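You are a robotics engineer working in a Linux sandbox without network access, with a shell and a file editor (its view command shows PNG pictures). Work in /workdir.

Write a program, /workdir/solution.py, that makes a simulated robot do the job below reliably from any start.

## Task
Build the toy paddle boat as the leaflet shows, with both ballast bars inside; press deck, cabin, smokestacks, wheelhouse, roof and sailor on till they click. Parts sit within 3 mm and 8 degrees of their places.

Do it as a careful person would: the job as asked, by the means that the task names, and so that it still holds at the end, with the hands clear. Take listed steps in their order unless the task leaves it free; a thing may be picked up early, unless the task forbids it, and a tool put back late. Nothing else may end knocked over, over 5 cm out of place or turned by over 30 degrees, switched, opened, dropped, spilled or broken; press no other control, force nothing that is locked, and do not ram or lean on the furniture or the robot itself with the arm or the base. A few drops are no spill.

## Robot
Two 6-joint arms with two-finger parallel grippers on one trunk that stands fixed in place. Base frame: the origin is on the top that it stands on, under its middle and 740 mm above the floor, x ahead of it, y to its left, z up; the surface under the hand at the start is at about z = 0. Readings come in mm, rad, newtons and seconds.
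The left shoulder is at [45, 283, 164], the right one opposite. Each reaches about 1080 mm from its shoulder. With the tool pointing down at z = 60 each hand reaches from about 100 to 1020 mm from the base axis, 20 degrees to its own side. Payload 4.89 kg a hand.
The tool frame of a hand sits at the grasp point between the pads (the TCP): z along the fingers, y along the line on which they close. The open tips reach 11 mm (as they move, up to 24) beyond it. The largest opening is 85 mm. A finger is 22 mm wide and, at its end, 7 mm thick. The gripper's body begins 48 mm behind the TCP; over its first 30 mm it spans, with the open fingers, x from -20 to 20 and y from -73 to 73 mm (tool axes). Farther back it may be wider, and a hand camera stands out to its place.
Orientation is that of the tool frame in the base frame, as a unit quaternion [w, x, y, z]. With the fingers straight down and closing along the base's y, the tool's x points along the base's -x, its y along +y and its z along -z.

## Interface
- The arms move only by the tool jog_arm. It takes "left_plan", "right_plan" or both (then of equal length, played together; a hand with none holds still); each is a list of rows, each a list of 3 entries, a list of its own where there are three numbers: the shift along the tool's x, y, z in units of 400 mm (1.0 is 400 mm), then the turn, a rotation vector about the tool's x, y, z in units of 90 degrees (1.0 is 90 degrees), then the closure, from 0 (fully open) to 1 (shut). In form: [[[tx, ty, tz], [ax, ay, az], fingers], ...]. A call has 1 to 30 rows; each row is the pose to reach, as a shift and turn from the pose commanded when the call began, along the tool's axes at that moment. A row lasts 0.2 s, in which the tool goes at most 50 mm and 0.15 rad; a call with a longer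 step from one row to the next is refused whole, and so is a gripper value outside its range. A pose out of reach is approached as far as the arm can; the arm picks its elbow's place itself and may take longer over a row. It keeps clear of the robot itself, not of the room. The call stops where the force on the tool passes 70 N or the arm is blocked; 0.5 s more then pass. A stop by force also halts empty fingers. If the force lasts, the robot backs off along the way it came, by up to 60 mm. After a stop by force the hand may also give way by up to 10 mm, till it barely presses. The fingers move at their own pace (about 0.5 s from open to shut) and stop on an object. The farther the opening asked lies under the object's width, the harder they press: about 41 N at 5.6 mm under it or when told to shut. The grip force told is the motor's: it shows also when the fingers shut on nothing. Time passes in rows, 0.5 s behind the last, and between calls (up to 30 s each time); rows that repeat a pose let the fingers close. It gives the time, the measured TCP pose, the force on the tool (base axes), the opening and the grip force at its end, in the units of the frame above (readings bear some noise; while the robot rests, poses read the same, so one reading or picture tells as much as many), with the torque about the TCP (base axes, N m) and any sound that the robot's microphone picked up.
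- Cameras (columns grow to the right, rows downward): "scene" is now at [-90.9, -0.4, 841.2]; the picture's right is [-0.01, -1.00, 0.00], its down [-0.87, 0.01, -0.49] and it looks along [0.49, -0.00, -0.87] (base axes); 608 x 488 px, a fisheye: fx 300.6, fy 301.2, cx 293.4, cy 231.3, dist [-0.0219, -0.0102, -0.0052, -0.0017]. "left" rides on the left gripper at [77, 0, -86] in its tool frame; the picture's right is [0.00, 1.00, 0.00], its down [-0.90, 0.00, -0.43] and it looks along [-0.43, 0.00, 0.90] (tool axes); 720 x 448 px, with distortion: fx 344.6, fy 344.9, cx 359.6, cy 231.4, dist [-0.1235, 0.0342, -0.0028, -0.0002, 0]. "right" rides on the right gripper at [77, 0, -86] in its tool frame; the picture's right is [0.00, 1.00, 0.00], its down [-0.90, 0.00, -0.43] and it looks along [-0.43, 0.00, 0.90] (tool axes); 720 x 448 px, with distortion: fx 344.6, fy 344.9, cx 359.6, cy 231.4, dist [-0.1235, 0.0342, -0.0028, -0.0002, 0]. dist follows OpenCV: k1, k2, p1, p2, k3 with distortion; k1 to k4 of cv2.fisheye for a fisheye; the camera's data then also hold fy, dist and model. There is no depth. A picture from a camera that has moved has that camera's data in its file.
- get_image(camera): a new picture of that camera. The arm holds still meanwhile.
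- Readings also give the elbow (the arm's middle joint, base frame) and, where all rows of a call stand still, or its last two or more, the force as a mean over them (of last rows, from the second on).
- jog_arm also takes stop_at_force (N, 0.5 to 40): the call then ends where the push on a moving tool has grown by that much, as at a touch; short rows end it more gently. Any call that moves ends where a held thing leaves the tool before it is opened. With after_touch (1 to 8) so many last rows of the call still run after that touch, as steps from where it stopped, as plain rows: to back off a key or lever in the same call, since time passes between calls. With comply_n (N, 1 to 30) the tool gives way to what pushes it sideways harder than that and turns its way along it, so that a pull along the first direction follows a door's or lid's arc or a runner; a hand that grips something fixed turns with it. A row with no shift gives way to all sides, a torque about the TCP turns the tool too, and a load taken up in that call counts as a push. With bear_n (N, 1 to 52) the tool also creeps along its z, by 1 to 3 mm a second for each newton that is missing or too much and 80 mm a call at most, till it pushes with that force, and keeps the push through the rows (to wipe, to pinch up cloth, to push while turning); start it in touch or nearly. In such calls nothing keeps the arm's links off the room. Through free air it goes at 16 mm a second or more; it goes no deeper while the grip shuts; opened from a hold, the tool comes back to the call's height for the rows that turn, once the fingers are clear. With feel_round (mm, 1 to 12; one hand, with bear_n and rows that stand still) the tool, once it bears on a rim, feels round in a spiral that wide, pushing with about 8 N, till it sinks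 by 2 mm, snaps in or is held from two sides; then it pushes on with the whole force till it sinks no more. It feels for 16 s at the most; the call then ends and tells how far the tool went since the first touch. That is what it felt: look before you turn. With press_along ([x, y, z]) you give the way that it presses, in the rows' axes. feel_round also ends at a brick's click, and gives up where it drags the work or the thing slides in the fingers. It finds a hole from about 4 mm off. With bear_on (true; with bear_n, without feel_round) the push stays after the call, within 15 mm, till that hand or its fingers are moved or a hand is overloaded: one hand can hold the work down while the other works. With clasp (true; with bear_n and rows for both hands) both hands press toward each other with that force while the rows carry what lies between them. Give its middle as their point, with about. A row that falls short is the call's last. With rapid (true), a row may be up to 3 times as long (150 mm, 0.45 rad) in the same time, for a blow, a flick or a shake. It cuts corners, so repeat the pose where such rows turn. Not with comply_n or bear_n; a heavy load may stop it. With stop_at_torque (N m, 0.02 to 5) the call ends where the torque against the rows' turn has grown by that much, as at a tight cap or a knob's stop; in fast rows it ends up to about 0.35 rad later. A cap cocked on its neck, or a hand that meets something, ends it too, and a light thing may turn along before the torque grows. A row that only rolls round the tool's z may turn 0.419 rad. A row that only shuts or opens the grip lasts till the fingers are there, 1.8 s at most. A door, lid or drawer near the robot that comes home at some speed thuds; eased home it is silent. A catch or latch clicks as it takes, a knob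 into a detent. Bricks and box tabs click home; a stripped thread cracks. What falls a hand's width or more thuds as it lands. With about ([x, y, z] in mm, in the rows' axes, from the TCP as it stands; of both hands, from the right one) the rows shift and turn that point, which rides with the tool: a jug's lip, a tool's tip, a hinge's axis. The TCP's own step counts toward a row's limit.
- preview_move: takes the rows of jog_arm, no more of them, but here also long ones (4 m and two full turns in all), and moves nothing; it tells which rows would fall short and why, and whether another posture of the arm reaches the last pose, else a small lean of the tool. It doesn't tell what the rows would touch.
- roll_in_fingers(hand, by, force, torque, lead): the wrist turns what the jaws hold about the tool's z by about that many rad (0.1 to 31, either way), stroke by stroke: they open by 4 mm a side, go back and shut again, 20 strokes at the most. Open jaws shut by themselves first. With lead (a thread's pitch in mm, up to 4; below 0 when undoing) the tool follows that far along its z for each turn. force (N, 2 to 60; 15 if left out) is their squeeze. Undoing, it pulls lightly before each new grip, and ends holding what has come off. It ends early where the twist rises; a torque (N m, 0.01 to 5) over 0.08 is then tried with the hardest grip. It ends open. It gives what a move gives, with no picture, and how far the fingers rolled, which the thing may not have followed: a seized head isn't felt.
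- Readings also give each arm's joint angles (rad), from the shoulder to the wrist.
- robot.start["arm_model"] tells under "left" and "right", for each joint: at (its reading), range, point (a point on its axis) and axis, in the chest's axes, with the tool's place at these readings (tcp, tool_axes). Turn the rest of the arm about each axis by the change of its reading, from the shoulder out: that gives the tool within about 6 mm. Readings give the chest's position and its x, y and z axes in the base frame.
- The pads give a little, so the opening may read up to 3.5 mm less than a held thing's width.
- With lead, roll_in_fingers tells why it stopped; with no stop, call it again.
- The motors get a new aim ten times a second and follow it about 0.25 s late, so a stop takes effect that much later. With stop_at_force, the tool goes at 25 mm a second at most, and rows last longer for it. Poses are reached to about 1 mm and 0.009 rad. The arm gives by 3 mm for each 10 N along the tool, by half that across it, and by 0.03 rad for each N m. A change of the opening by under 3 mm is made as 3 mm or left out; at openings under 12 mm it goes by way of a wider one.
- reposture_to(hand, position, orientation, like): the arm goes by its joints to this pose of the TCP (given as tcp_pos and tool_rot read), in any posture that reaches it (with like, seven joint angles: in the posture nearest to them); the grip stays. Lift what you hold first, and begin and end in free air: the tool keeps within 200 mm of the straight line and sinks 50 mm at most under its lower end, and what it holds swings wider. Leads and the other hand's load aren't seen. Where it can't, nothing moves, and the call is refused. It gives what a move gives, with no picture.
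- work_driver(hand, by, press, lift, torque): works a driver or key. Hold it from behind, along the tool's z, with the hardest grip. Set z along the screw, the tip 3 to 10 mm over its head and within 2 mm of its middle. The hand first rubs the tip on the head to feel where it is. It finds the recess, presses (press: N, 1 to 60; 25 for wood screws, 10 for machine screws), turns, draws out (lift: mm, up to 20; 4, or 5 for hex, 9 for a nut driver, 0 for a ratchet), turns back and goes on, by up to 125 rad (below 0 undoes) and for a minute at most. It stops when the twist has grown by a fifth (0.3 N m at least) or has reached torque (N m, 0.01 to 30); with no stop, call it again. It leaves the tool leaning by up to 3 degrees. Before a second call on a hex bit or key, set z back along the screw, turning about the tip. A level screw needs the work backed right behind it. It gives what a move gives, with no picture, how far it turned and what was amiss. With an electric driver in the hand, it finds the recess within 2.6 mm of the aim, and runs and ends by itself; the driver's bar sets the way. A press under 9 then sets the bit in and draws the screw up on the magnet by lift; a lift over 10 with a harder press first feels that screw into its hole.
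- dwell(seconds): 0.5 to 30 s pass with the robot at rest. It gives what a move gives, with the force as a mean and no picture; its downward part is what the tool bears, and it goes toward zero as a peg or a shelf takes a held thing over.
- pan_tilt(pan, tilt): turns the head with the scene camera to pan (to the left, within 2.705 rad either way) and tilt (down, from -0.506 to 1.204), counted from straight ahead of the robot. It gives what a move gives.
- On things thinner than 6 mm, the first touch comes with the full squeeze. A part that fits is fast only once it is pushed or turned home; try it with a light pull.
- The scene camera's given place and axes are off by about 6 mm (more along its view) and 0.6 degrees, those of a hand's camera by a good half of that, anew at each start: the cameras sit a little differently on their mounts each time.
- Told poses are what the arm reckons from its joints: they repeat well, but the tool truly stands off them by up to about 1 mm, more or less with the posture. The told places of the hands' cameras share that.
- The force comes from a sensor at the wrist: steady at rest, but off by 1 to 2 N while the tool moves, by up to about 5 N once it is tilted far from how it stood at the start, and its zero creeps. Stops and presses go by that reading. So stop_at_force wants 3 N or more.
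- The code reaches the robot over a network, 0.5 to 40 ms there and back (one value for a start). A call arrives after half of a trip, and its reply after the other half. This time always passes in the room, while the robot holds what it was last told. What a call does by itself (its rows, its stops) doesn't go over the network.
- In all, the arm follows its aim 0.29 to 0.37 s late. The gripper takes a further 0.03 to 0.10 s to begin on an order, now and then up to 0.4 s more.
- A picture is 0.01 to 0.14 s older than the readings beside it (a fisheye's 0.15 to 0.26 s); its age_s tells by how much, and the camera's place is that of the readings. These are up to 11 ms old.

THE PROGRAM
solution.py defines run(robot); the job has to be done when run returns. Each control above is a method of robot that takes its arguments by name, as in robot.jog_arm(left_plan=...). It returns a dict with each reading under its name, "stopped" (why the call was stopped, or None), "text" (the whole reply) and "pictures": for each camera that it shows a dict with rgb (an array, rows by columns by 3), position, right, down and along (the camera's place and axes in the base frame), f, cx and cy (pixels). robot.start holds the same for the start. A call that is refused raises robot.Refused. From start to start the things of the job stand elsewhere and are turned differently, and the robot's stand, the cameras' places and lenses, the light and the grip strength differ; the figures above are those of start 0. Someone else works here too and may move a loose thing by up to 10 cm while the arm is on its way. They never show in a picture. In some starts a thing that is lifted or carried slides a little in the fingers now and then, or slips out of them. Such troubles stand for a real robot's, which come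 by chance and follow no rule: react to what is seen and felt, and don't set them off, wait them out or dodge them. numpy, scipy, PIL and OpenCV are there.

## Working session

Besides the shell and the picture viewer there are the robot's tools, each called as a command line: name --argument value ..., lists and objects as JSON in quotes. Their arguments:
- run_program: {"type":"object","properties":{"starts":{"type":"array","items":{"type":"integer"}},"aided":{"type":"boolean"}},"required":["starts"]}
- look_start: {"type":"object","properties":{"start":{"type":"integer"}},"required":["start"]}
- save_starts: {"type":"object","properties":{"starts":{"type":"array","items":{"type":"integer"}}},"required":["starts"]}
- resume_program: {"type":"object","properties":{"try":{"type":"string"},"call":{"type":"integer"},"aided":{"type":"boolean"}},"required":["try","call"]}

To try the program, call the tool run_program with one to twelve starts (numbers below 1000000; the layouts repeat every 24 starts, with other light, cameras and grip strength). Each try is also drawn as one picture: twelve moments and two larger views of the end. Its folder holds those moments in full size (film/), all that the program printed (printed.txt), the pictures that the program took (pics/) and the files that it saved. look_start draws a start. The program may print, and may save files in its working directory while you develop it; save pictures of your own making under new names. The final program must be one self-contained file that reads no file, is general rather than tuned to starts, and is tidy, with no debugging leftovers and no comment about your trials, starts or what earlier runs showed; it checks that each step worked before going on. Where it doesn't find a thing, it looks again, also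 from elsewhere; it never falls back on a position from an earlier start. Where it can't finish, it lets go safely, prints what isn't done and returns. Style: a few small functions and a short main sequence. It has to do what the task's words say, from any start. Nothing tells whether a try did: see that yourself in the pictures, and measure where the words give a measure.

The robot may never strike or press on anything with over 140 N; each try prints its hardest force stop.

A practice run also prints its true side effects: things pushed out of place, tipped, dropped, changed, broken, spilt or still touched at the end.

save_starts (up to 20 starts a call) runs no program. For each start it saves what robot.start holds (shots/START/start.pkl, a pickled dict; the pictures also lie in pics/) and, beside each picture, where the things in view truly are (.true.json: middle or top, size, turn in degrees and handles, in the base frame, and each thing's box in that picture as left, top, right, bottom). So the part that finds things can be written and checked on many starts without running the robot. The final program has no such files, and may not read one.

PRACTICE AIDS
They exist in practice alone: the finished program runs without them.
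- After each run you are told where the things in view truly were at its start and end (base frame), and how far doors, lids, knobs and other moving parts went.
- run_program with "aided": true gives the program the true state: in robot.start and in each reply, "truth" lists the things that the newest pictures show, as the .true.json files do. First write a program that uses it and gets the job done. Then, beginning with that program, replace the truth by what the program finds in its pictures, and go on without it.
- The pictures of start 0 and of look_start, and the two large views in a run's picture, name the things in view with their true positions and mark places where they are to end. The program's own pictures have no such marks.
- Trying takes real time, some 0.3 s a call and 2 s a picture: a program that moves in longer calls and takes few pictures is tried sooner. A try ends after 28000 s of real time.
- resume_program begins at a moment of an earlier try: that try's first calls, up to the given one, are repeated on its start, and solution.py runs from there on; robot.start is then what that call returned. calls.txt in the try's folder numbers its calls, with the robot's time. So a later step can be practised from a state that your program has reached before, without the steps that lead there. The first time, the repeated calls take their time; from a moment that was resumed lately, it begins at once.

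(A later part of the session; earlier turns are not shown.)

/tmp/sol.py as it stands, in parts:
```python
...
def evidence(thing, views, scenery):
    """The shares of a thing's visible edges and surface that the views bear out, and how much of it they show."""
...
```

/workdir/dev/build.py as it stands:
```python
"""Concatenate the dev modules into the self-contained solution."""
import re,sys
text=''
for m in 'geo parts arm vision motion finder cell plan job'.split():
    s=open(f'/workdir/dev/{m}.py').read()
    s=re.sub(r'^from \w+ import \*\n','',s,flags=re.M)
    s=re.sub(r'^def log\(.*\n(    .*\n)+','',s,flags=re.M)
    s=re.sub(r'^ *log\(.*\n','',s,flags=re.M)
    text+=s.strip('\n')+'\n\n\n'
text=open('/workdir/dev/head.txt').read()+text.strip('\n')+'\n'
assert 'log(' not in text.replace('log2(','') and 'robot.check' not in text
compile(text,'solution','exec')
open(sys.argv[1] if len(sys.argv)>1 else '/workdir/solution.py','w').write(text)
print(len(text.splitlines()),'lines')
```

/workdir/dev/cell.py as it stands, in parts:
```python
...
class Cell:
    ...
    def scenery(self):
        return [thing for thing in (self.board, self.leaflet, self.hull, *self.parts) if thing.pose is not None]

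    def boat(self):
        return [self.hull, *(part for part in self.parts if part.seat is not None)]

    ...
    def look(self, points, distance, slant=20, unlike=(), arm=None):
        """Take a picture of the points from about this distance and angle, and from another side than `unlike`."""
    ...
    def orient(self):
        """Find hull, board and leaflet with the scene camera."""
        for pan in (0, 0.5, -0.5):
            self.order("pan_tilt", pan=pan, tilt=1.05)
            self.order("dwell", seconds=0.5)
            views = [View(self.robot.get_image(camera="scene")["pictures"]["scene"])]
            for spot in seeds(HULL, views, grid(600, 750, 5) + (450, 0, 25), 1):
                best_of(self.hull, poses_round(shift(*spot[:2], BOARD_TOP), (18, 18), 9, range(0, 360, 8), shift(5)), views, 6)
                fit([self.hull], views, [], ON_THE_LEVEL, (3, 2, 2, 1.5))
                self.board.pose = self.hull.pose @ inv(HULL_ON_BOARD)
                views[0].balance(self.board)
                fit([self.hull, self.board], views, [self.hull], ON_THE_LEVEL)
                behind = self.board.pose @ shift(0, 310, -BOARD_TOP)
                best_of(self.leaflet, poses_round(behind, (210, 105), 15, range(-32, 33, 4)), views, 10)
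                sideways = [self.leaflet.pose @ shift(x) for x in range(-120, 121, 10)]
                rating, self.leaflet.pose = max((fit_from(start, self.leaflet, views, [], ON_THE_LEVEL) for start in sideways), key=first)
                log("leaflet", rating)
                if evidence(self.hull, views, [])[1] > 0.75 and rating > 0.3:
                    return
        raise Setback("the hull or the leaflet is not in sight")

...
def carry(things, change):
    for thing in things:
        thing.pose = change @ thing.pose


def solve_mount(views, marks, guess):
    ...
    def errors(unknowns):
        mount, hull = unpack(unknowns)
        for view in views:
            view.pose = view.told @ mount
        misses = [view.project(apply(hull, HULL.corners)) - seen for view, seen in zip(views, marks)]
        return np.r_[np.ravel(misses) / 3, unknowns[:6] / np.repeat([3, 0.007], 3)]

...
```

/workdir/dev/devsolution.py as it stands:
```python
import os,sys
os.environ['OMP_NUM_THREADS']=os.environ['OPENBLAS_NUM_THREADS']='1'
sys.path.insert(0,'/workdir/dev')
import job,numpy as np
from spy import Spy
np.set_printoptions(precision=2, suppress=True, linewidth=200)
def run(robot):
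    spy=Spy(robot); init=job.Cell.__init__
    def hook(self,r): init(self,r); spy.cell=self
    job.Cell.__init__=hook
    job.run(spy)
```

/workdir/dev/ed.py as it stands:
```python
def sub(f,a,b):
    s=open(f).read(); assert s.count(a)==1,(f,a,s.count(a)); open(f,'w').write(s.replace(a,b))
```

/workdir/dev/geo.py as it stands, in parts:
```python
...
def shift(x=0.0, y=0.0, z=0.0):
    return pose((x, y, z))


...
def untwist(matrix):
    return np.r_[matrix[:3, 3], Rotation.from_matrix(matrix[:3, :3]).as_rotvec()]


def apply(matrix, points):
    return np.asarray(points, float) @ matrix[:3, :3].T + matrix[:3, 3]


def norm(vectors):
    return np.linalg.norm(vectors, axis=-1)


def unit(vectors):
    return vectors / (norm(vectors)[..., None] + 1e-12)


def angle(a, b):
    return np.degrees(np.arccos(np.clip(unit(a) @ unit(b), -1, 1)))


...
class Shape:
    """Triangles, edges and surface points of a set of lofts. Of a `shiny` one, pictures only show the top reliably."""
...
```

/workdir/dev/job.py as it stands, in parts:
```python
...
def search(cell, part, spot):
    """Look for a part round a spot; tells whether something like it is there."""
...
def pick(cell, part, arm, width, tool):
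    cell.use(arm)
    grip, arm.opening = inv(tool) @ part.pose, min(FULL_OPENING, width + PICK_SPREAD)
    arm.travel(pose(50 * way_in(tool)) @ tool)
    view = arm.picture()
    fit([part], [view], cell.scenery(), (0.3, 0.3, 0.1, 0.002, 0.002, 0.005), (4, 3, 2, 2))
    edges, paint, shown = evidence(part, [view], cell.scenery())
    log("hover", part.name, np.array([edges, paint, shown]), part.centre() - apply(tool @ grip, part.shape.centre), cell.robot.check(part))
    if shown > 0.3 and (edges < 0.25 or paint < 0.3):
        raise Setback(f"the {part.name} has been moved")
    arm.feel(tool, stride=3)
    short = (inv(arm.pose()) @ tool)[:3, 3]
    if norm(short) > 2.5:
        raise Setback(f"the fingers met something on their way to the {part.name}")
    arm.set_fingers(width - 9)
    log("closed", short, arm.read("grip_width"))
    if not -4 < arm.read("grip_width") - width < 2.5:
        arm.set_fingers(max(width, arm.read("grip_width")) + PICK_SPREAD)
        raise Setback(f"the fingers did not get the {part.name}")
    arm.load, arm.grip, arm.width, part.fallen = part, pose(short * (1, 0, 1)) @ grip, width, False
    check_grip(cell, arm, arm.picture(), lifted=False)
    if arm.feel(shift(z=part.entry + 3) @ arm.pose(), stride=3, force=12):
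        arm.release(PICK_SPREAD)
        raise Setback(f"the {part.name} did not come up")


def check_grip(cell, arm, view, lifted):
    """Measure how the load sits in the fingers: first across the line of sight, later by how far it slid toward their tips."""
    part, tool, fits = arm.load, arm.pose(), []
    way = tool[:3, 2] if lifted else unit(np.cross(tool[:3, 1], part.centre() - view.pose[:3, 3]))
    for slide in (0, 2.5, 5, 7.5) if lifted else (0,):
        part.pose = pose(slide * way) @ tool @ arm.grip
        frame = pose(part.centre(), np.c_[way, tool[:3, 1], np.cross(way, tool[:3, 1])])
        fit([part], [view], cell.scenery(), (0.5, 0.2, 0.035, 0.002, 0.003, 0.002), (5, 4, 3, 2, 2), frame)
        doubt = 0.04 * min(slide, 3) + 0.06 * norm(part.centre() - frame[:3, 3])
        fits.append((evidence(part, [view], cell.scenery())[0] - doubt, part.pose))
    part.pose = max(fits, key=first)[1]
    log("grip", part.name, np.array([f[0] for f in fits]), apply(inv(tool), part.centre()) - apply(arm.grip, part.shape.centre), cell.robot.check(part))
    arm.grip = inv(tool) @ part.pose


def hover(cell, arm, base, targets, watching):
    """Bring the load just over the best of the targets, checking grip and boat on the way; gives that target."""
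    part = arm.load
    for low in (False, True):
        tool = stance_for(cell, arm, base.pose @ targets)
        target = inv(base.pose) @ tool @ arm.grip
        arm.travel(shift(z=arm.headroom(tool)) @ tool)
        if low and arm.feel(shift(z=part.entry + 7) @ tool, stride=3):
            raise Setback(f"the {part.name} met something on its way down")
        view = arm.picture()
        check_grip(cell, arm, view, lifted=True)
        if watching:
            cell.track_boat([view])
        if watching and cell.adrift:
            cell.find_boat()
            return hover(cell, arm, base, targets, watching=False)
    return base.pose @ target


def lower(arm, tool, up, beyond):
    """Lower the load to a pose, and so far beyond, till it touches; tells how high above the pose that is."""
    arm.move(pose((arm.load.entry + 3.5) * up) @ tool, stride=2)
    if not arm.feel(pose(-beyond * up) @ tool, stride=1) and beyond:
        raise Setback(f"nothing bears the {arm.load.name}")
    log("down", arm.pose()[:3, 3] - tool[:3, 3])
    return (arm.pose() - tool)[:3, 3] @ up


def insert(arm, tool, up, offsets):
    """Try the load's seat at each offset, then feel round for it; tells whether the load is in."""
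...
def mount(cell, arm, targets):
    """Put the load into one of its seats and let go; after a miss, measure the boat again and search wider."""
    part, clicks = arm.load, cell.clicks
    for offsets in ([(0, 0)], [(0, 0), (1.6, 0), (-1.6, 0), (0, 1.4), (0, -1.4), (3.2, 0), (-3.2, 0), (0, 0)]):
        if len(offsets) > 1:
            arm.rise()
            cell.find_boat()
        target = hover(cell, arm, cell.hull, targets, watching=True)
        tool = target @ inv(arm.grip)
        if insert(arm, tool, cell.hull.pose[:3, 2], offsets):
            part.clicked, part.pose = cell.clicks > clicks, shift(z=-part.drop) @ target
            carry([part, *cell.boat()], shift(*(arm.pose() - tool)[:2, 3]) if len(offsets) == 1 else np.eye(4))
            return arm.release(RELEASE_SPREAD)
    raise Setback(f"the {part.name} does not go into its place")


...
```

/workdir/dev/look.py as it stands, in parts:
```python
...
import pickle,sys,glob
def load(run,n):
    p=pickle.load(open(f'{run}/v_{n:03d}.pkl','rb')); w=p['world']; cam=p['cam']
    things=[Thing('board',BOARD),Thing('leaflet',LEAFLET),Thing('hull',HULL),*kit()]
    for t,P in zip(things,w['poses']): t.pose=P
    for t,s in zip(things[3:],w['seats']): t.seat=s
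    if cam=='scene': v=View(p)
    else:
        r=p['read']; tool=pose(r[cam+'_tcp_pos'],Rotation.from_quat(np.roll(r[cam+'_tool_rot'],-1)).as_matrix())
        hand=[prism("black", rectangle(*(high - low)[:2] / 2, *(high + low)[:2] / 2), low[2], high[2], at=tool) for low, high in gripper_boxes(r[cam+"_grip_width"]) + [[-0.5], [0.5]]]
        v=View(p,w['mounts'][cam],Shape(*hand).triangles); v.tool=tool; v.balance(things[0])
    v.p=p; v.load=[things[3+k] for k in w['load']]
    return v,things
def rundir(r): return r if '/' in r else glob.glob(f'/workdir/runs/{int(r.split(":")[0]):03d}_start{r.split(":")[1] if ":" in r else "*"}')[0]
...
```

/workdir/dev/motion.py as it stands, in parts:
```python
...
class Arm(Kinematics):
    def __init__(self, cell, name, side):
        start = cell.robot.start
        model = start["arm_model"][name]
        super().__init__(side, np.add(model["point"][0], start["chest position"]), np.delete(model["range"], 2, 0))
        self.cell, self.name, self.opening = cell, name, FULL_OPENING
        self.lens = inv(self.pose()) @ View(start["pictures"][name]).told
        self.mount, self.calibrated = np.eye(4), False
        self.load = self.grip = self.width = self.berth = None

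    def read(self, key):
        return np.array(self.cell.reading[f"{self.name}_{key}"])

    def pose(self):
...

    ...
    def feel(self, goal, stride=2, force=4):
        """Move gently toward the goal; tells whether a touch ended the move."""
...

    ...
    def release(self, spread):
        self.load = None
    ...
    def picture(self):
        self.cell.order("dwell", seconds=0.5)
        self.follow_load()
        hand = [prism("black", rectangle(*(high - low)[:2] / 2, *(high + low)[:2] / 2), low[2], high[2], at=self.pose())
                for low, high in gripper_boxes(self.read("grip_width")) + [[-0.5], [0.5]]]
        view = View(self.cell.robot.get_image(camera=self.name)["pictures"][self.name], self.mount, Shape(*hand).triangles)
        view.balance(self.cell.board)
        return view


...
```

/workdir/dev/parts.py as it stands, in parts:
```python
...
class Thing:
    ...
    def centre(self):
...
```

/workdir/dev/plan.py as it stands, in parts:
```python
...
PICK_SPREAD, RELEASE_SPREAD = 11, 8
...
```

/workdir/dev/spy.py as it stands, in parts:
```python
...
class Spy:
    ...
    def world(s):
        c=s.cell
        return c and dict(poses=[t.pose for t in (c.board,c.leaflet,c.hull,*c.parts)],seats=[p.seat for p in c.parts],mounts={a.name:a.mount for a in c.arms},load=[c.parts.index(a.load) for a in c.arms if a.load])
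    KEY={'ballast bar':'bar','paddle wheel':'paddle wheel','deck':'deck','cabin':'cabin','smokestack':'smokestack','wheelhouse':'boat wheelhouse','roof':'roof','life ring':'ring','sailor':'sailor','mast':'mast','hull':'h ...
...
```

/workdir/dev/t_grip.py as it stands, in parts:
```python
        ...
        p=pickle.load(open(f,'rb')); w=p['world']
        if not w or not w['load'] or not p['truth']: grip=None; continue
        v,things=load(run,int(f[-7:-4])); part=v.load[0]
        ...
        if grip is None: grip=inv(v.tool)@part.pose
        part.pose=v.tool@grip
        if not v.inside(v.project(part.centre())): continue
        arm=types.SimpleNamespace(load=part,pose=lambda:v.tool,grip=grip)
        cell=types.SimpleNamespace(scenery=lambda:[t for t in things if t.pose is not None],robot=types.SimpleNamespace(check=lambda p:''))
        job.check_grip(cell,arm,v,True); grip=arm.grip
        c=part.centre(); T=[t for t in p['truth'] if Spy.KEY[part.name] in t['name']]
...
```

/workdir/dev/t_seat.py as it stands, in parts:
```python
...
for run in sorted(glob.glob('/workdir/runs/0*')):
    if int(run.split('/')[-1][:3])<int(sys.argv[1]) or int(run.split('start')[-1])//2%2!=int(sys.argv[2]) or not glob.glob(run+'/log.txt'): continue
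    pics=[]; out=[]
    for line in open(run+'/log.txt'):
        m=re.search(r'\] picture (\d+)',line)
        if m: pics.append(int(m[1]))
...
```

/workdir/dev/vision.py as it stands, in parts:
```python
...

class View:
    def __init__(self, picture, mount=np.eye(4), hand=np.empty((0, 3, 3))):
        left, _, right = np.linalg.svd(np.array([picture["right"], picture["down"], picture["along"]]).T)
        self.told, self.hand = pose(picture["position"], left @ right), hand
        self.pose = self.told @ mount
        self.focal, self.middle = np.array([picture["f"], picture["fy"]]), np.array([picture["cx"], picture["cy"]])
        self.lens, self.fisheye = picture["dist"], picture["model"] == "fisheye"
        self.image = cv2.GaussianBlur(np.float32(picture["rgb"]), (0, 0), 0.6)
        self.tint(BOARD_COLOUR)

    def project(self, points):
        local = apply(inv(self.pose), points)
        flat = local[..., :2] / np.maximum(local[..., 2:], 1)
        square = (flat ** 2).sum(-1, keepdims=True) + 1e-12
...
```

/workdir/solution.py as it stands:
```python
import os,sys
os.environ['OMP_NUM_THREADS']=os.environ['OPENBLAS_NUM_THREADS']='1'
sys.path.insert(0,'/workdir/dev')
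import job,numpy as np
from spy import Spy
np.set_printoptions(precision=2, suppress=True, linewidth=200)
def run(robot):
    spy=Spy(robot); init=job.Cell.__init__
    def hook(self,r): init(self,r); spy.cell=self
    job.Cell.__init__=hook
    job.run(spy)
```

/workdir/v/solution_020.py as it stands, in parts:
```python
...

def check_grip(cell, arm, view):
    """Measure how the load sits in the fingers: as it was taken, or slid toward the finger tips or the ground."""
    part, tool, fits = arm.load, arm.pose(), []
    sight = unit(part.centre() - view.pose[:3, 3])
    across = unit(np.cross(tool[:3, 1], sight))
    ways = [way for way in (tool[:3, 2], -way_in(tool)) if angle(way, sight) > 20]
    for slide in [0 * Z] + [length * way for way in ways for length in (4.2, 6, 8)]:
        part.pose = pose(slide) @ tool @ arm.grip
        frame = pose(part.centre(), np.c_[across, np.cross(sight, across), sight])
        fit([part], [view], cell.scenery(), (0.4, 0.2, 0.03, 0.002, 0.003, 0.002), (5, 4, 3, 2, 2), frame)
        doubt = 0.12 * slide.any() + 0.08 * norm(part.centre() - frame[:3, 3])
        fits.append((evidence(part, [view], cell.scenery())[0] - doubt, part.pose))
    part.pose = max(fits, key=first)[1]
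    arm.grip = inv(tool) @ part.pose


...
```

```bash
cd /workdir; python - <<'E'
import sys; sys.path.insert(0,'dev')
from ed import sub
s=open('dev/job.py').read()
a=s.index('def check_grip'); b=s.index('    part.pose = max(fits, key=first)[1]')
s=s[:a]+'''def check_grip(cell, arm, view):
    """Measure how the load sits in the fingers: as it was taken, or slid toward their tips."""
    part, tool, fits = arm.load, arm.pose(), []
    sight = unit(part.centre() - view.pose[:3, 3])
    across = unit(np.cross(tool[:3, 1], sight))
    for slide in (0, 2.7, 4.2, 6, 8):
        part.pose = tool @ shift(z=slide) @ arm.grip
        frame = pose(part.centre(), np.c_[across, np.cross(sight, across), sight])
        fit([part], [view], cell.scenery(), (0.4, 0.2, 0.03, 0.002, 0.003, 0.002), (5, 4, 3, 2, 2), frame)
        doubt = 0.07 * (slide > 0) + 0.1 * norm(part.centre() - frame[:3, 3])
        fits.append((evidence(part, [view], cell.scenery())[0] - doubt, part.pose))
'''+s[b:]
open('dev/job.py','w').write(s)
sub('dev/job.py','''    check_grip(cell, arm, arm.picture(), lifted=False)
''','')
sub('dev/job.py','check_grip(cell, arm, view, lifted=True)','check_grip(cell, arm, view)')
sub('dev/job.py','''    if not arm.feel(pose(-beyond * up) @ tool, stride=1) and beyond:''','''    if not arm.feel(pose(-beyond * up) @ tool, stride=1, force=8 if beyond else 4) and beyond:''')
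sub('dev/job.py','''            part.clicked, part.pose = cell.clicks > clicks, shift(z=-part.drop) @ target
            carry([part, *cell.boat()], shift(*(arm.pose() - tool)[:2, 3]) if len(offsets) == 1 else np.eye(4))
            return arm.release(RELEASE_SPREAD)
''','''            part.pose = shift(z=-part.drop) @ target
            carry([part, *cell.boat()], shift(*(arm.pose() - tool)[:2, 3]) if len(offsets) == 1 else np.eye(4))
            arm.release(RELEASE_SPREAD)
            part.clicked = cell.clicks > clicks
            return
''')
sub('dev/t_grip.py','job.check_grip(cell,arm,v,True)','job.check_grip(cell,arm,v)')
sub('dev/t_grip.py',"        part.pose=v.tool@grip\n","        part.pose=v.tool@grip\n        if '/021' in run and prev is None: prev=1; continue\n")
sub('dev/t_grip.py',"if not w or not w['load'] or not p['truth']: grip=None; continue","if not w or not w['load'] or not p['truth']: grip=prev=None; continue")
E
cd dev; export OMP_NUM_THREADS=1 OPENBLAS_NUM_THREADS=1; time (python t_grip.py 19 0 > /tmp/g0 2>&1 & python t_grip.py 19 1 > /tmp/g1 2>&1; wait); cat /tmp/g0 /tmp/g1 | cut -c1-140
```

```text
019_start14 039 deck [ 6. 19. 44. 52. 12.] moved [-0.2  0.1  5.7] err [-0.5  1.4  0.6]
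019_start14 051 cabin [ 9. 30. 38. 17.  4.] moved [ 0.2 -0.3  4.3] err [0.1 0.6 0.6]
019_start20 131 roof [67. 74. 56. 25.  2.] moved [-0.2  0.5  2.5] err [-0.8  0.3  0.9]
021_start20 043 deck [16. 51. 38. 16.  4.] moved [ 0.6 -0.   3.1] err [ 0.8  0.2 -0.7]
021_start20 075 wheelhouse [30. 56. 67. 52. 15.] moved [0.3 0.1 4.4] err [-0.5  0.5  0.7]
021_start32 020 ballast bar [74. 53. 46. 34. 35.] moved [ 0.2 -0.3  0.1] err [ 0.6 -2.2  0.9]
021_start32 059 smokestack [35. 46. 37. 26. 19.] moved [-0.2 -0.3  2.6] err [-0.  -0.4  1.8]
021_start32 060 smokestack [49. 28. 23. 16.  6.] moved [-0.  -0.2 -0. ] err [-0.2 -0.9  2.2]
021_start32 067 smokestack [23. 31. 31. 25. 20.] moved [ 0.2 -0.4  2.8] err [-0.1  0.   3.3]
021_start32 068 smokestack [39. 28. 23. 17.  9.] moved [-0.3 -0.1 -0.2] err [ 0.  -0.   2.5]
021_start46 111 sailor [63. 65. 53. 24. 17.] moved [ 0.1 -0.4  2.8] err [-0.7 -0.7  0.4]
ballast bar 24 [0.37 0.73 0.91 0.18 0.98 2.5 ]
paddle wheel 12 [0.31 0.44 0.51 0.44 1.12 1.81]
deck 12 [0.51 0.59 0.69 0.73 0.99 1.6 ]
cabin 12 [0.38 0.59 0.74 0.32 0.88 1.26]
smokestack 30 [0.31 0.64 0.89 0.28 0.84 3.27]
wheelhouse 12 [0.57 0.68 0.77 0.21 0.92 1.27]
roof 31 [0.45 0.81 0.97 0.21 0.84 1.9 ]
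life ring 10 [0.47 0.51 0.78 0.49 0.97 1.47]
sailor 12 [0.46 0.61 0.74 0.69 1.06 1.3 ]
mast 10 [0.76 0.83 0.88 0.16 0.82 1.25]
019_start13 025 ballast bar [72. 72. 57. 24. -7.] moved [-0.7  0.5  2.1] err [-0.3  0.2  1.4]
019_start13 026 ballast bar [95. 42. -7. -5. -8.] moved [-0.1 -0.1 -0.1] err [-1.2  0.1  1.8]
019_start13 070 smokestack [38. 45. 34. 37. 24.] moved [-0.3 -0.6  2.5] err [-0.8 -1.   2.6]
019_start13 071 smokestack [56. 33. 14. 22. 19.] moved [-0.   0.2 -0. ] err [-0.5 -0.5  2.5]
019_start17 093 life ring [25. 12. 23. 29. 25.] moved [ 0.  -0.7  6. ] err [-1.  -0.1  4.2]
019_start17 094 life ring [20.  2. -1. -1. -1.] moved [-0.3 -0.  -0.2] err [-1.2 -0.2  4.8]
019_start17 103 life ring [29. 15. 30. 27. 17.] moved [ 0.3 -0.3  4.4] err [-0.3  0.   2.7]
019_start17 104 life ring [25.  5. -3.  3. -4.] moved [-0.2 -0.  -0.1] err [-0.7  0.1  2.9]
019_start17 108 life ring [49. 28.  4.  2. 10.] moved [ 0.  -0.5  0. ] err [ 1.9 -0.7 -0.5]
019_start17 109 life ring [44. 19.  3.  2.  7.] moved [0.1 0.2 0.1] err [ 2.4 -0.7 -0.8]
021_start29 070 smokestack [49. 49. 46.  5. 11.] moved [-1.1 -0.3  2. ] err [-1.1 -0.3  1.3]
ballast bar 24 [0.56 0.78 0.95 0.23 0.82 2.17]
paddle wheel 12 [0.28 0.45 0.54 0.25 0.71 1.53]
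deck 12 [0.55 0.62 0.69 0.22 0.68 0.89]
cabin 12 [0.5  0.57 0.69 0.28 0.66 1.28]
smokestack 36 [0.45 0.67 0.88 0.49 1.06 2.92]
wheelhouse 12 [0.59 0.66 0.72 0.25 0.73 1.1 ]
roof 12 [0.63 0.81 0.88 0.15 0.81 1.39]
life ring 20 [0.2  0.48 0.85 0.43 1.09 4.91]
sailor 20 [0.36 0.62 0.82 0.33 0.92 1.78]
mast 12 [0.64 0.76 0.87 0.29 0.77 1.32]
real	0m58.501s
user	1m49.244s
sys	0m2.751s
```

```bash
cd /workdir; python dev/look.py 21:32 58:5 59:5 60:5 67:6; cp v/a.png v/b.png; python dev/look.py 19:13 70:6 71:6; python - <<'E'
import cv2,numpy as np
a,b=cv2.imread('/workdir/v/b.png'),cv2.imread('/workdir/v/a.png')
b=np.pad(b,((0,0),(0,a.shape[1]-b.shape[1]),(0,0))); cv2.imwrite('/workdir/v/b.png',np.vstack([a,b]))
E
dev/lg 21:32 | grep -E "P5[6-9]|P6[05-8]" | cut -c1-140
```

```text
#232 P55 P56 seated 0 0.85
#235 P57 hover smokestack [0.88 0.96 0.9 ] [-0.22 -0.04 0.11] ERR [ 0.4 -0.9 0. ]
#239 P58 grip smokestack [0.67] [ 0.22 -0.5 0.13] ERR [-0.1 -1.2 0.6]
#245 P59 grip smokestack [0.44 0.49 0.3 0.17] [0.05 0.04 1.85] ERR [-1.3 0.5 -0.3]
#251 P60 grip smokestack [0.58 0.35 0.16 0.04] [ 0.05 -0.09 -0.24] ERR [-1.6 0.3 -0.5]
#276 P65 hover smokestack [0.79 0.95 0.9 ] [ 0.12 -0.1 0.23] ERR [ 0.2 -1.4 0.1]
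#280 P66 grip smokestack [0.6] [-0.35 -0.78 -0.27] ERR [ 0.1 -1.1 0.4]
#286 P67 grip smokestack [0.28 0.29 0.26 0.18] [-0. 0.13 3.65] ERR [ 0.3 -3. -2.4]
#290 P68 grip smokestack [0.37 0.23 0.16 0.03] [ 0. 0.16 -0.77] ERR [ 0.1 -2.1 -1.5]
```

View /workdir/v/b.png

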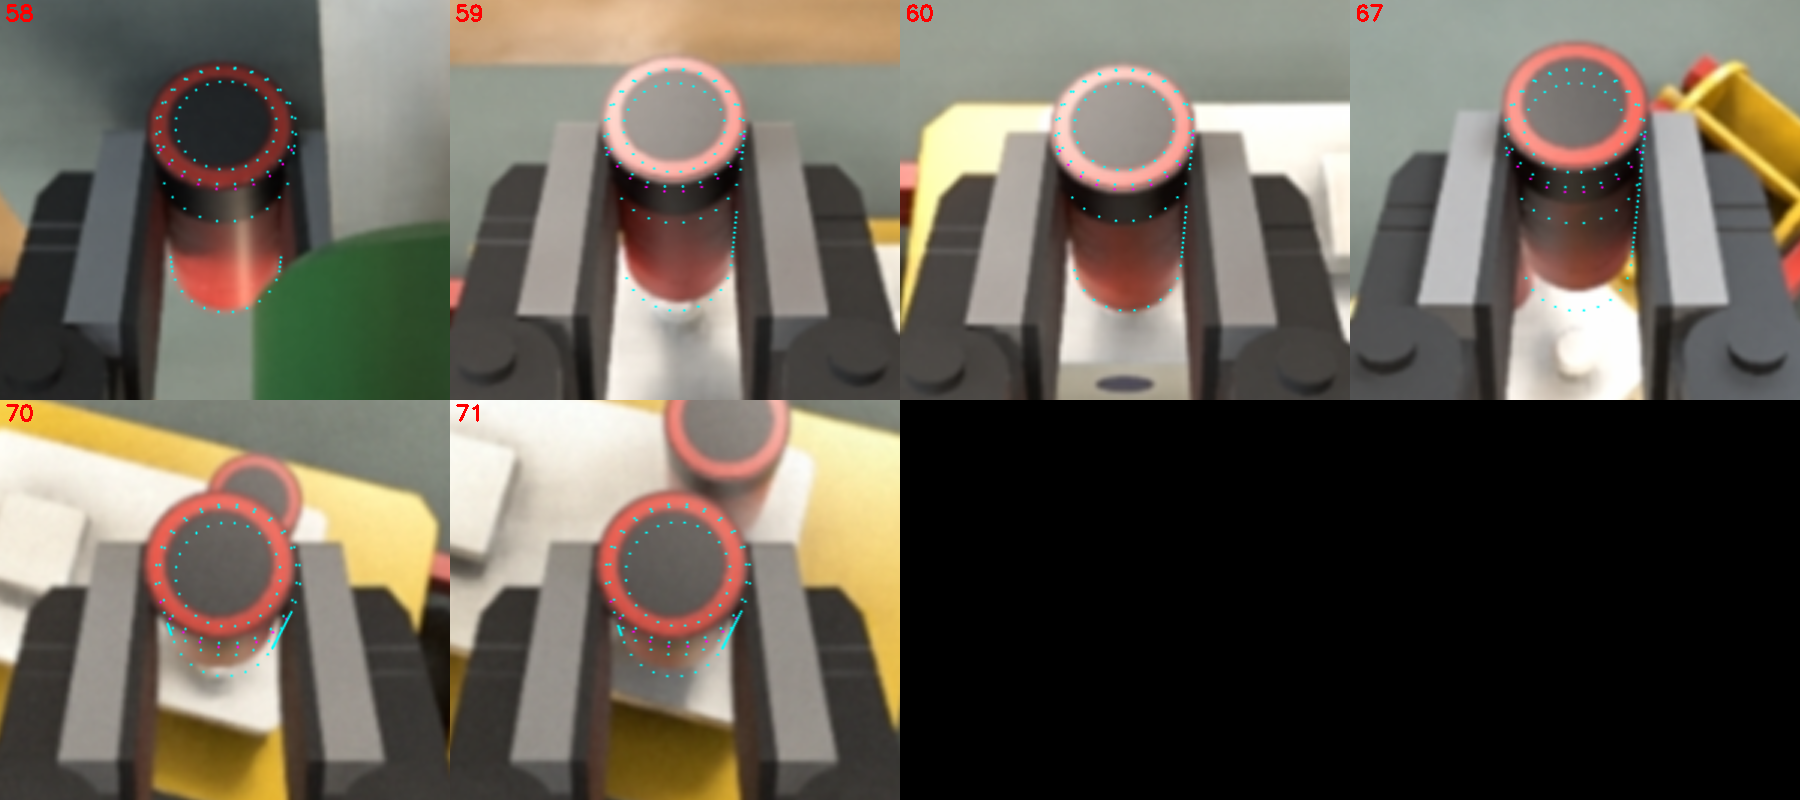

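```bash
cd /workdir/dev; cat > t_lens.py <<'E'
from look import *
np.set_printoptions(precision=2, suppress=True, linewidth=200)
run=rundir(sys.argv[1]); L={}
for f in sorted(glob.glob(run+'/v_*.pkl')):
    p=pickle.load(open(f,'rb')); cam=p['cam']
    if cam=='scene': continue
    r=p['read']; tool=pose(r[cam+'_tcp_pos'],Rotation.from_quat(np.roll(r[cam+'_tool_rot'],-1)).as_matrix())
    left,_,right=np.linalg.svd(np.array([p["right"],p["down"],p["along"]]).T); told=pose(p['position'],left@right)
    L.setdefault(cam,[]).append((int(f[-7:-4]),apply(inv(told)@tool,np.array([0,0,15.])),bool(p['world']['load']),angle(tool[:3,2],-Z)))
for cam,l in L.items():
    a=np.array([x[1] for x in l]); m=np.median(a,0); print(cam,len(l),m,a.std(0))
    print([(x[0],np.round(x[1]-m,1).tolist(),round(x[3])) for x in l if norm(x[1]-m)>0.5])
print({k:p[k] for k in ('position','right','down','along')},r[cam+'_tool_rot'])
E
python t_lens.py 21:32; python t_lens.py 19:13
```

```text
left 5 [ -0.31  25.53 124.5 ] [0.29 0.21 0.2 ]
[(3, [0.7, 0.0, 0.2], 15), (6, [0.5, 0.2, -0.0], 15)]
right 106 [  0.11  25.29 125.55] [0.36 0.43 0.25]
[(9, [-0.9, 0.2, -0.4], 15), (10, [-0.2, -0.7, -0.4], 15), (12, [0.5, 0.3, 0.3], 15), (14, [0.0, 0.6, 0.4], 0), (15, [0.8, -0.2, -0.0], 15), (16, [-0.9, -0.0, 0.1], 15), (22, [-0.6, 0.0, -0.4], 15), (26, [0.2, -0.2, 0.4], 0), (29, [0.5, -0.2, 0.2], 15), (30, [-0.6, -0.2, -0.3], 15), (31, [-0.6, -0.0, -0.2], 15), (32, [0.5, -0.2, 0.1], 15), (33, [0.1, 0.7, 0.4], 15), (34, [0.3, 0.4, 0.1], 15), (37, [0.5, -0.2, 0.2], 15), (38, [0.1, -0.9, -0.3], 15), (39, [-0.4, -0.5, -0.1], 15), (41, [-0.5, 0.5, 0.1], 0), (42, [-0.6, 0.2, 0.1], 0), (49, [-0.6, 0.4, 0.2], 0), (50, [-0.6, 0.1, 0.1], 0), (54, [-0.6, -0.0, -0.5], 15), (56, [-0.5, 0.0, -0.2], 15), (57, [0.1, -0.5, -0.3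], 30), (59, [-0.0, 0.8, 0.0], 60), (60, [0.2, 0.7, 0.1], 60), (61, [-0.3, -0.5, -0.4], 15), (64, [0.0, -0.5, -0.3], 15), (65, [-0.0, -0.7, -0.3], 30), (66, [0.2, -0.9, -0.5], 30), (67, [0.2, 1.7, -0.6], 60), (68, [0.0, 1.2, -0.3], 60), (70, [-0.1, -0.6, -0.4], 15), (71, [0.0, -0.5, -0.3], 15), (78, [-0.1, -0.4, -0.4], 15), (79, [0.0, -0.6, -0.1], 15), (81, [0.1, 0.5, 0.2], 0), (82, [-0.2, 0.5, 0.2], 0), (85, [0.5, -0.3, 0.1], 15), (86, [-0.8, -0.1, -0.3], 15), (87, [-0.4, -0.2, -0.6], 15), (89, [0.3, 0.4, 0.1], 15), (90, [0.4, 0.2, 0.5], 15), (93, [-0.0, -0.5, -0.1], 15), (94, [-0.6, -0.1, 0.1], 15), (97, [-0.4, 0.4, 0.3], 30), (99, [-0.1, -0.9, -0.9], 60), (100, [0.1, -1.1, -0.7], 60), (104, [-0.2, 0.5, 0.1], 0), (108, [0.5, -0.6, -0.1], 15), (110, [-0.6, 0.1, -0.2], 15), (111, [-0.9, -0.3, -0.0], 15), (112, [0.2, -0.6, -0.2], 15)]
{'position': array([305.1, 124.3, 206.2]), 'right': array([ 0.51,  0.86, -0.07]), 'down': array([ 0.68, -0.35,  0.64]), 'along': array([ 0.53, -0.37, -0.76])} [0.113, 0.256, 0.958, -0.066]
left 5 [  0.01  25.78 124.63] [0.15 0.16 0.14]
[]
right 104 [  0.18  25.11 125.14] [0.33 0.36 0.24]
[(8, [0.5, 0.4, 0.0], 15), (10, [-0.7, 0.1, 0.1], 15), (11, [0.6, 0.1, -0.1], 15), (13, [-0.5, 0.5, 0.0], 15), (23, [-0.4, -0.3, -0.3], 15), (25, [-0.7, 0.5, 0.0], 0), (26, [-0.6, 0.4, -0.0], 0), (27, [-0.5, -0.1, -0.1], 15), (30, [-0.6, 0.9, 0.3], 30), (36, [0.4, 0.4, 0.2], 15), (39, [0.4, 0.3, 0.2], 0), (40, [0.6, 0.3, 0.2], 0), (43, [-0.7, 0.1, -0.3], 15), (56, [-0.1, -0.4, -0.3], 15), (57, [-0.8, 1.0, -0.0], 45), (58, [-0.5, -0.2, -0.6], 45), (59, [-0.3, -0.1, -0.6], 46), (60, [-0.3, 0.3, -0.2], 15), (66, [-0.9, 0.0, 0.3], 0), (67, [-0.5, -0.0, -0.1], 15), (69, [0.5, -0.0, -0.6], 45), (70, [0.5, 1.1, 0.1], 45), (71, [0.3, 1.2, 0.3], 45), (79, [0.2, -0.6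, -0.3], 15), (83, [-0.4, -0.3, 0.1], 0), (89, [-0.1, -0.6, -0.1], 15), (97, [-0.3, 1.7, -0.0], 45), (98, [-0.3, -0.7, -0.9], 45), (99, [-0.2, -0.5, -1.0], 45), (105, [0.6, 0.2, -0.2], 15), (110, [-0.6, -0.0, -0.2], 15)]
{'position': array([306.4, 128.4, 205.9]), 'right': array([ 0.51,  0.86, -0.06]), 'down': array([ 0.68, -0.35,  0.64]), 'along': array([ 0.53, -0.37, -0.77])} [0.113, 0.256, 0.958, -0.065]
```

```bash
cd /workdir; python - <<'E'
import sys; sys.path.insert(0,'dev')
from ed import sub
sub('dev/vision.py','''class View:
    def __init__(self, picture, mount=np.eye(4), hand=np.empty((0, 3, 3))):
        left, _, right = np.linalg.svd(np.array([picture["right"], picture["down"], picture["along"]]).T)
        self.told, self.hand = pose(picture["position"], left @ right), hand
        self.pose = self.told @ mount
''','''def camera_pose(picture):
    left, _, right = np.linalg.svd(np.array([picture["right"], picture["down"], picture["along"]]).T)
    return pose(picture["position"], left @ right)


class View:
    """A picture; `nominal` is the camera's pose as the robot reckons it and `mount` its true offset from that."""

    def __init__(self, picture, nominal, mount=np.eye(4), hand=np.empty((0, 3, 3))):
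        self.nominal, self.pose, self.hand = nominal, nominal @ mount, hand
''')
sub('dev/cell.py','view.pose = view.told @ mount','view.pose = view.nominal @ mount')
sub('dev/cell.py','''            views = [View(self.robot.get_image(camera="scene")["pictures"]["scene"])]
''','''            picture = self.robot.get_image(camera="scene")["pictures"]["scene"]
            views = [View(picture, camera_pose(picture))]
''')
sub('dev/motion.py','View(start["pictures"][name]).told','camera_pose(start["pictures"][name])')
sub('dev/motion.py','''        view = View(self.cell.robot.get_image(camera=self.name)["pictures"][self.name], self.mount, Shape(*hand).triangles)
''','''        picture = self.cell.robot.get_image(camera=self.name)["pictures"][self.name]
        view = View(picture, self.pose() @ self.lens, self.mount, Shape(*hand).triangles)
''')
sub('dev/spy.py',"mounts={a.name:a.mount for a in c.arms},","mounts={a.name:a.mount for a in c.arms},lenses={a.name:a.lens for a in c.arms},")
sub('dev/look.py',"if cam=='scene': v=View(p)","if cam=='scene': v=View(p,camera_pose(p))")
sub('dev/look.py',"v=View(p,w['mounts'][cam],","v=View(p,tool@(w['lenses'][cam] if 'lenses' in w else mean_lens(run,cam)),w['mounts'][cam],")
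sub('dev/look.py',"def load(run,n):",'''@cache
def mean_lens(run,cam):
    L=[]
    for f in sorted(glob.glob(run+'/v_*.pkl'))[:60]:
        p=pickle.load(open(f,'rb')); r=p['read']
        if p['cam']==cam: L.append(inv(pose(r[cam+'_tcp_pos'],Rotation.from_quat(np.roll(r[cam+'_tool_rot'],-1)).as_matrix()))@camera_pose(p))
    L=np.array(L[:5]); return pose(L[:,:3,3].mean(0),Rotation.from_matrix(L[:,:3,:3]).mean().as_matrix())
def load(run,n):''')
sub('dev/job.py','doubt = 0.07 * (slide > 0) + 0.1 * norm','doubt = 0.08 * (slide > 0) + 0.1 * norm')
E
grep -n "told" dev/{geo,parts,arm,vision,motion,finder,cell,plan,job}.py; cd dev; export OMP_NUM_THREADS=1 OPENBLAS_NUM_THREADS=1; time (python t_grip.py 19 0 > /tmp/g0 2>&1 & python t_grip.py 19 1 > /tmp/g1 2>&1; wait); cat /tmp/g0 /tmp/g1 | grep start | cut -c1-140; python - <<'E'
import pickle
d=pickle.load(open('/workdir/shots/3/start.pkl','rb')); print({k:v for k,v in d['pictures']['left'].items() if k!='rgb'})
E
```

```text
019_start14 039 deck [ 8. 14. 42. 50. 23.] moved [-0.  -0.1  5.9] err [-0.3  1.2  0.8]
019_start14 051 cabin [10. 28. 41. 19.  1.] moved [ 0.1 -0.1  4.3] err [-0.1  0.8  0.5]
019_start20 089 roof [62. 67. 56. 24.  7.] moved [ 0.2 -0.1  2.8] err [-0.4 -0.4  0.2]
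019_start20 131 roof [78. 87. 64. 20. -1.] moved [-0.1  0.1  2.6] err [-0.6 -0.1  1. ]
021_start20 043 deck [19. 53. 40. 16. -1.] moved [0.3 0.  3. ] err [ 0.5  0.3 -0.9]
021_start20 075 wheelhouse [30. 51. 67. 53. 16.] moved [ 0.3 -0.   4.4] err [-0.5  0.3  0.7]
021_start32 020 ballast bar [78. 51. 43. 35. 30.] moved [0.1 0.  0.1] err [ 0.8 -2.   1. ]
021_start32 099 sailor [38. 39. 23. 24. 15.] moved [-0.4 -0.3  2.4] err [-0.6 -0.8  1.6]
021_start32 100 sailor [45. 10. 23. 14. -3.] moved [-0.2 -0.  -0.2] err [-1.3 -0.2  1.9]
019_start17 060 smokestack [51. 51. 42. 21. 10.] moved [-0.5 -0.3  2.4] err [-1.2 -0.9  2.2]
019_start17 061 smokestack [64. 39. 17.  5. -3.] moved [ 0.  -0.2  0. ] err [-1.6 -0.8  1.7]
019_start17 108 life ring [50. 29.  1.  1.  8.] moved [ 0.  -0.4  0. ] err [ 1.9 -0.5 -0.5]
019_start17 109 life ring [43. 17.  5.  0.  6.] moved [0.1 0.  0.1] err [ 2.4 -0.7 -0.8]
{'position': array([469.2, 130.4, 342.8]), 'right': array([ 5.0e-04,  1.0e+00, -1.2e-03]), 'down': array([9.026e-01, 1.000e-04, 4.305e-01]), 'along': array([ 0.4305, -0.0013, -0.9026]), 'f': 344.6, 'cx': 359.6, 'cy': 231.4, 'fy': 344.9, 'dist': array([-0.1235,  0.0342, -0.0028, -0.0002,  0.    ]), 'model': 'radial', 'age_s': 0.066}
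real	1m2.870s
user	1m58.484s
sys	0m2.771s
```

```bash
cd /workdir/dev; cat > t_lens.py <<'E'
from look import *
np.set_printoptions(precision=2, suppress=True, linewidth=200)
run=rundir(sys.argv[1]); rows=[]
import json
for f in sorted(glob.glob(run+'/v_*.pkl')):
    p=pickle.load(open(f,'rb')); cam=p['cam']
    if cam!='right': continue
    r=p['read']; tool=pose(r[cam+'_tcp_pos'],Rotation.from_quat(np.roll(r[cam+'_tool_rot'],-1)).as_matrix())
    rows.append((int(f[-7:-4]),tool,camera_pose(p),r))
L=np.array([inv(t)@c for _,t,c,_ in rows]); lens=pose(np.median(L[:,:3,3],0),Rotation.from_matrix(L[:,:3,:3]).mean().as_matrix())
print(lens[:3,3])
D=np.array([untwist(inv(t)@c@inv(lens))*[1,1,1,1e3,1e3,1e3] for _,t,c,_ in rows]); print('std',D.std(0))
for (n,t,c,r),d in zip(rows,D):
    if 56<=n<=72 or 97<=n<=101: print(n,'tool frame',d,'base',t[:3,:3]@d[:3],t[:3,:3]@d[3:],'lean',round(angle(t[:3,2],-Z)),r['right_force'],r['right_grip_width'])
E
python t_lens.py 21:32
cat > t_src.py <<'E'
"""two-view fits of loose parts: residual edges and error against truth, by camera pose source"""
from look import *
import re
from spy import Spy
np.set_printoptions(precision=2, suppress=True, linewidth=200)
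res={0:[],1:[]}
for run in map(rundir,sys.argv[1:]):
    pics=[]
    for line in open(run+'/log.txt'):
        m=re.search(r'\] picture (\d+)',line)
        if m: pics.append(int(m[1]))
        if not line.startswith('hover'): continue
        vs=[load(run,n) for n in pics[-3:]]; things=vs[-1][1]
        name=line[6:line.index('[')].strip(); v=vs[-1][0]
        part=min([t for t in things[3:] if t.name==name and t.pose is not None],key=lambda t:norm(t.centre()-v.tool[:3,3]))
        start=part.pose; sc=[t for t in things if t.pose is not None]
        for src in (0,1):
            cs=[]
            for v,_ in vs:
                v.pose=(camera_pose(v.p) if src else v.nominal)@v.p['world']['mounts'][v.p['cam']]
                part.pose=start; fit([part],[v],sc,(3,3,0.01,1e-4,1e-4,0.05),(5,4,3,2,1.5)); cs.append(part.centre()[:2])
            cs=np.array(cs); res[src].append(np.sqrt(((cs-cs.mean(0))**2).sum(1).mean()))
for k in res: print(['tool@lens','told'][k],len(res[k]),np.percentile(res[k],[25,50,75,90]))
E
export OMP_NUM_THREADS=1 OPENBLAS_NUM_THREADS=1; python t_src.py 21:32 21:27 21:20 & python t_src.py 21:46 21:29 21:26; wait
```

```text
[ 76.84  -0.15 -87.41]
std [0.44 0.35 0.23 1.1  1.3  0.77]
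56 tool frame [-0.06  0.52  0.19 -0.19  2.39 -0.89] base [-0.35 -0.41 -0.1 ] [-1.09 -1.98  1.19] lean 15 [-1.1, 0.7, 0.5] 85.1
57 tool frame [-0.55 -0.11  0.05  0.62 -1.12  0.59] base [0.46 0.22 0.23] [ 0.49 -1.03 -0.82] lean 30 [1.5, -2.0, -0.2] 26.4
58 tool frame [-0.4   0.05 -0.16 -0.82 -1.09 -1.03] base [0.18 0.2  0.34] [ 0.81 -0.75  1.3 ] lean 30 [1.5, -2.9, -0.6] 15.6
59 tool frame [ 0.77  0.05  0.3   1.39 -0.9   0.9 ] base [-0.42  0.5   0.51] [-1.68  0.42  0.75] lean 60 [-1.5, -2.7, 3.2] 15.6
60 tool frame [ 0.72 -0.14  0.16 -0.64  0.52 -0.5 ] base [-0.45  0.26  0.55] [ 0.9  -0.18 -0.31] lean 60 [-1.7, -2.1, 2.6] 15.6
61 tool frame [-0.61  0.32  0.1  -1.64 -0.9  -0.95] base [ 0.69 -0.02  0.08] [ 0.7  -1.6   1.16] lean 15 [0.2, -0.5, -0.3] 85.1
62 tool frame [-0.1   0.39 -0.12 -0.08 -1.13  0.04] base [-0.36  0.08  0.21] [ 1.1   0.1  -0.23] lean 15 [-1.1, -0.2, -0.1] 85.1
63 tool frame [ 0.05  0.13  0.02  0.81  0.36 -0.42] base [-0.14  0.03 -0.02] [-0.72 -0.61  0.27] lean 15 [-1.3, -0.6, 0.6] 85.1
64 tool frame [-0.55  0.    0.02 -1.61 -1.2  -0.73] base [ 0.28 -0.47  0.1 ] [-0.24 -1.74  1.22] lean 15 [0.2, 2.2, -1.0] 85.1
65 tool frame [-0.73  0.05 -0.08  0.11 -1.51  0.37] base [ 0.6  -0.03  0.43] [-0.11 -1.51 -0.37] lean 30 [1.8, -0.2, -1.2] 27.2
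66 tool frame [-0.95 -0.21  0.07 -0.22 -2.27 -0.88] base [ 0.82 -0.32  0.41] [-0.55 -2.22  0.87] lean 30 [2.8, -1.1, -1.4] 16.0
67 tool frame [ 1.33 -0.18  1.23  1.04  1.83  0.38] base [ 0.18 -1.73  0.54] [-1.83 -0.86  0.7 ] lean 60 [3.1, 5.1, -2.5] 16.0
68 tool frame [0.97 0.03 0.73 0.86 0.75 0.41] base [-0.03 -1.12  0.47] [-0.75 -0.79  0.53] lean 60 [2.8, 4.3, -2.4] 16.0
69 tool frame [-0.2  -0.16 -0.2  -0.17 -1.69 -1.39] base [ 0.22 -0.08  0.23] [ 0.74 -1.62  1.27] lean 15 [0.8, -1.3, -0.3] 85.1
70 tool frame [-0.69  0.05  0.07 -3.52 -0.39 -1.21] base [ 0.05 -0.69  0.05] [-0.11 -3.24  1.88] lean 15 [-1.2, 1.8, -0.3] 85.1
71 tool frame [-0.55  0.02 -0.01 -0.23  0.45  0.48] base [ 0.27 -0.45  0.15] [ 0.58 -0.06 -0.37] lean 15 [-0.1, 1.0, -0.9] 85.1
72 tool frame [ 0.16  0.14 -0.12  0.64  0.76 -0.03] base [-0.2 -0.1  0.1] [-0.97 -0.18 -0.01] lean 15 [-1.0, -1.2, -0.6] 85.1
97 tool frame [ 0.58  0.38 -0.12 -1.94 -0.63 -1.22] base [0.51 0.29 0.39] [-1.34 -1.96  0.09] lean 30 [0.0, -2.1, 0.1] 27.2
98 tool frame [ 0.12  0.3   0.02 -2.3   0.33 -1.26] base [0.32 0.01 0.04] [-0.54 -2.58 -0.04] lean 30 [0.3, -2.8, 0.1] 16.7
99 tool frame [-1.13  0.08  0.45 -0.44 -1.31 -0.45] base [0.78 0.55 0.76] [ 0.51 -1.22  0.6 ] lean 60 [4.5, -3.8, -0.8] 16.7
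100 tool frame [-1.29 -0.04  0.17 -0.35  1.2   0.53] base [0.71 0.36 1.03] [-0.05  1.35  0.04] lean 60 [4.3, -4.5, -0.9] 16.7
101 tool frame [-0.26  0.27  0.03 -0.98 -0.94 -1.56] base [0.35 0.1  0.07] [-0.04 -1.31  1.6 ] lean 15 [0.3, 0.6, -0.5] 85.1
tool@lens 39 [0.23 0.27 0.35 0.45]
told 39 [0.21 0.3  0.45 0.58]
tool@lens 39 [0.19 0.25 0.32 0.44]
told 39 [0.21 0.31 0.46 0.57]
```

```bash
cd /workdir; sed -i 's/doubt = 0.08 \* (slide > 0)/doubt = 0.1 * (slide > 0)/' dev/job.py; cp dev/devsolution.py solution.py; python dev/build.py /tmp/s.py; cat > dev/sum <<'E'
#!/bin/bash
# sum RUN : one line per start
for d in /workdir/runs/$(printf %03d $1)_start*; do s=${d##*start}; echo -n "$s: "; /workdir/dev/lg $1:$s | grep -E "down |^#[0-9]+ felt|SETBACK|pressed.*False|find boat|leant" | sed -E 's/#[0-9]+ //; s/P[0-9]+ //g; s/down \[ ?[-0-9.]+ +[-0-9.]+ +(-?[0-9]+\.?[0-9]?)[0-9]* *\]/\1/; s/felt \[.*\] /FELT:/; s/find boat 0.([0-9]{2}).*/findboat\1/; s/SETBACK (the )?(.*)/<\2>/' | tr '\n' ' ' | cut -c1-700; echo; done
E
chmod +x dev/sum
```

```text
1619 lines
```

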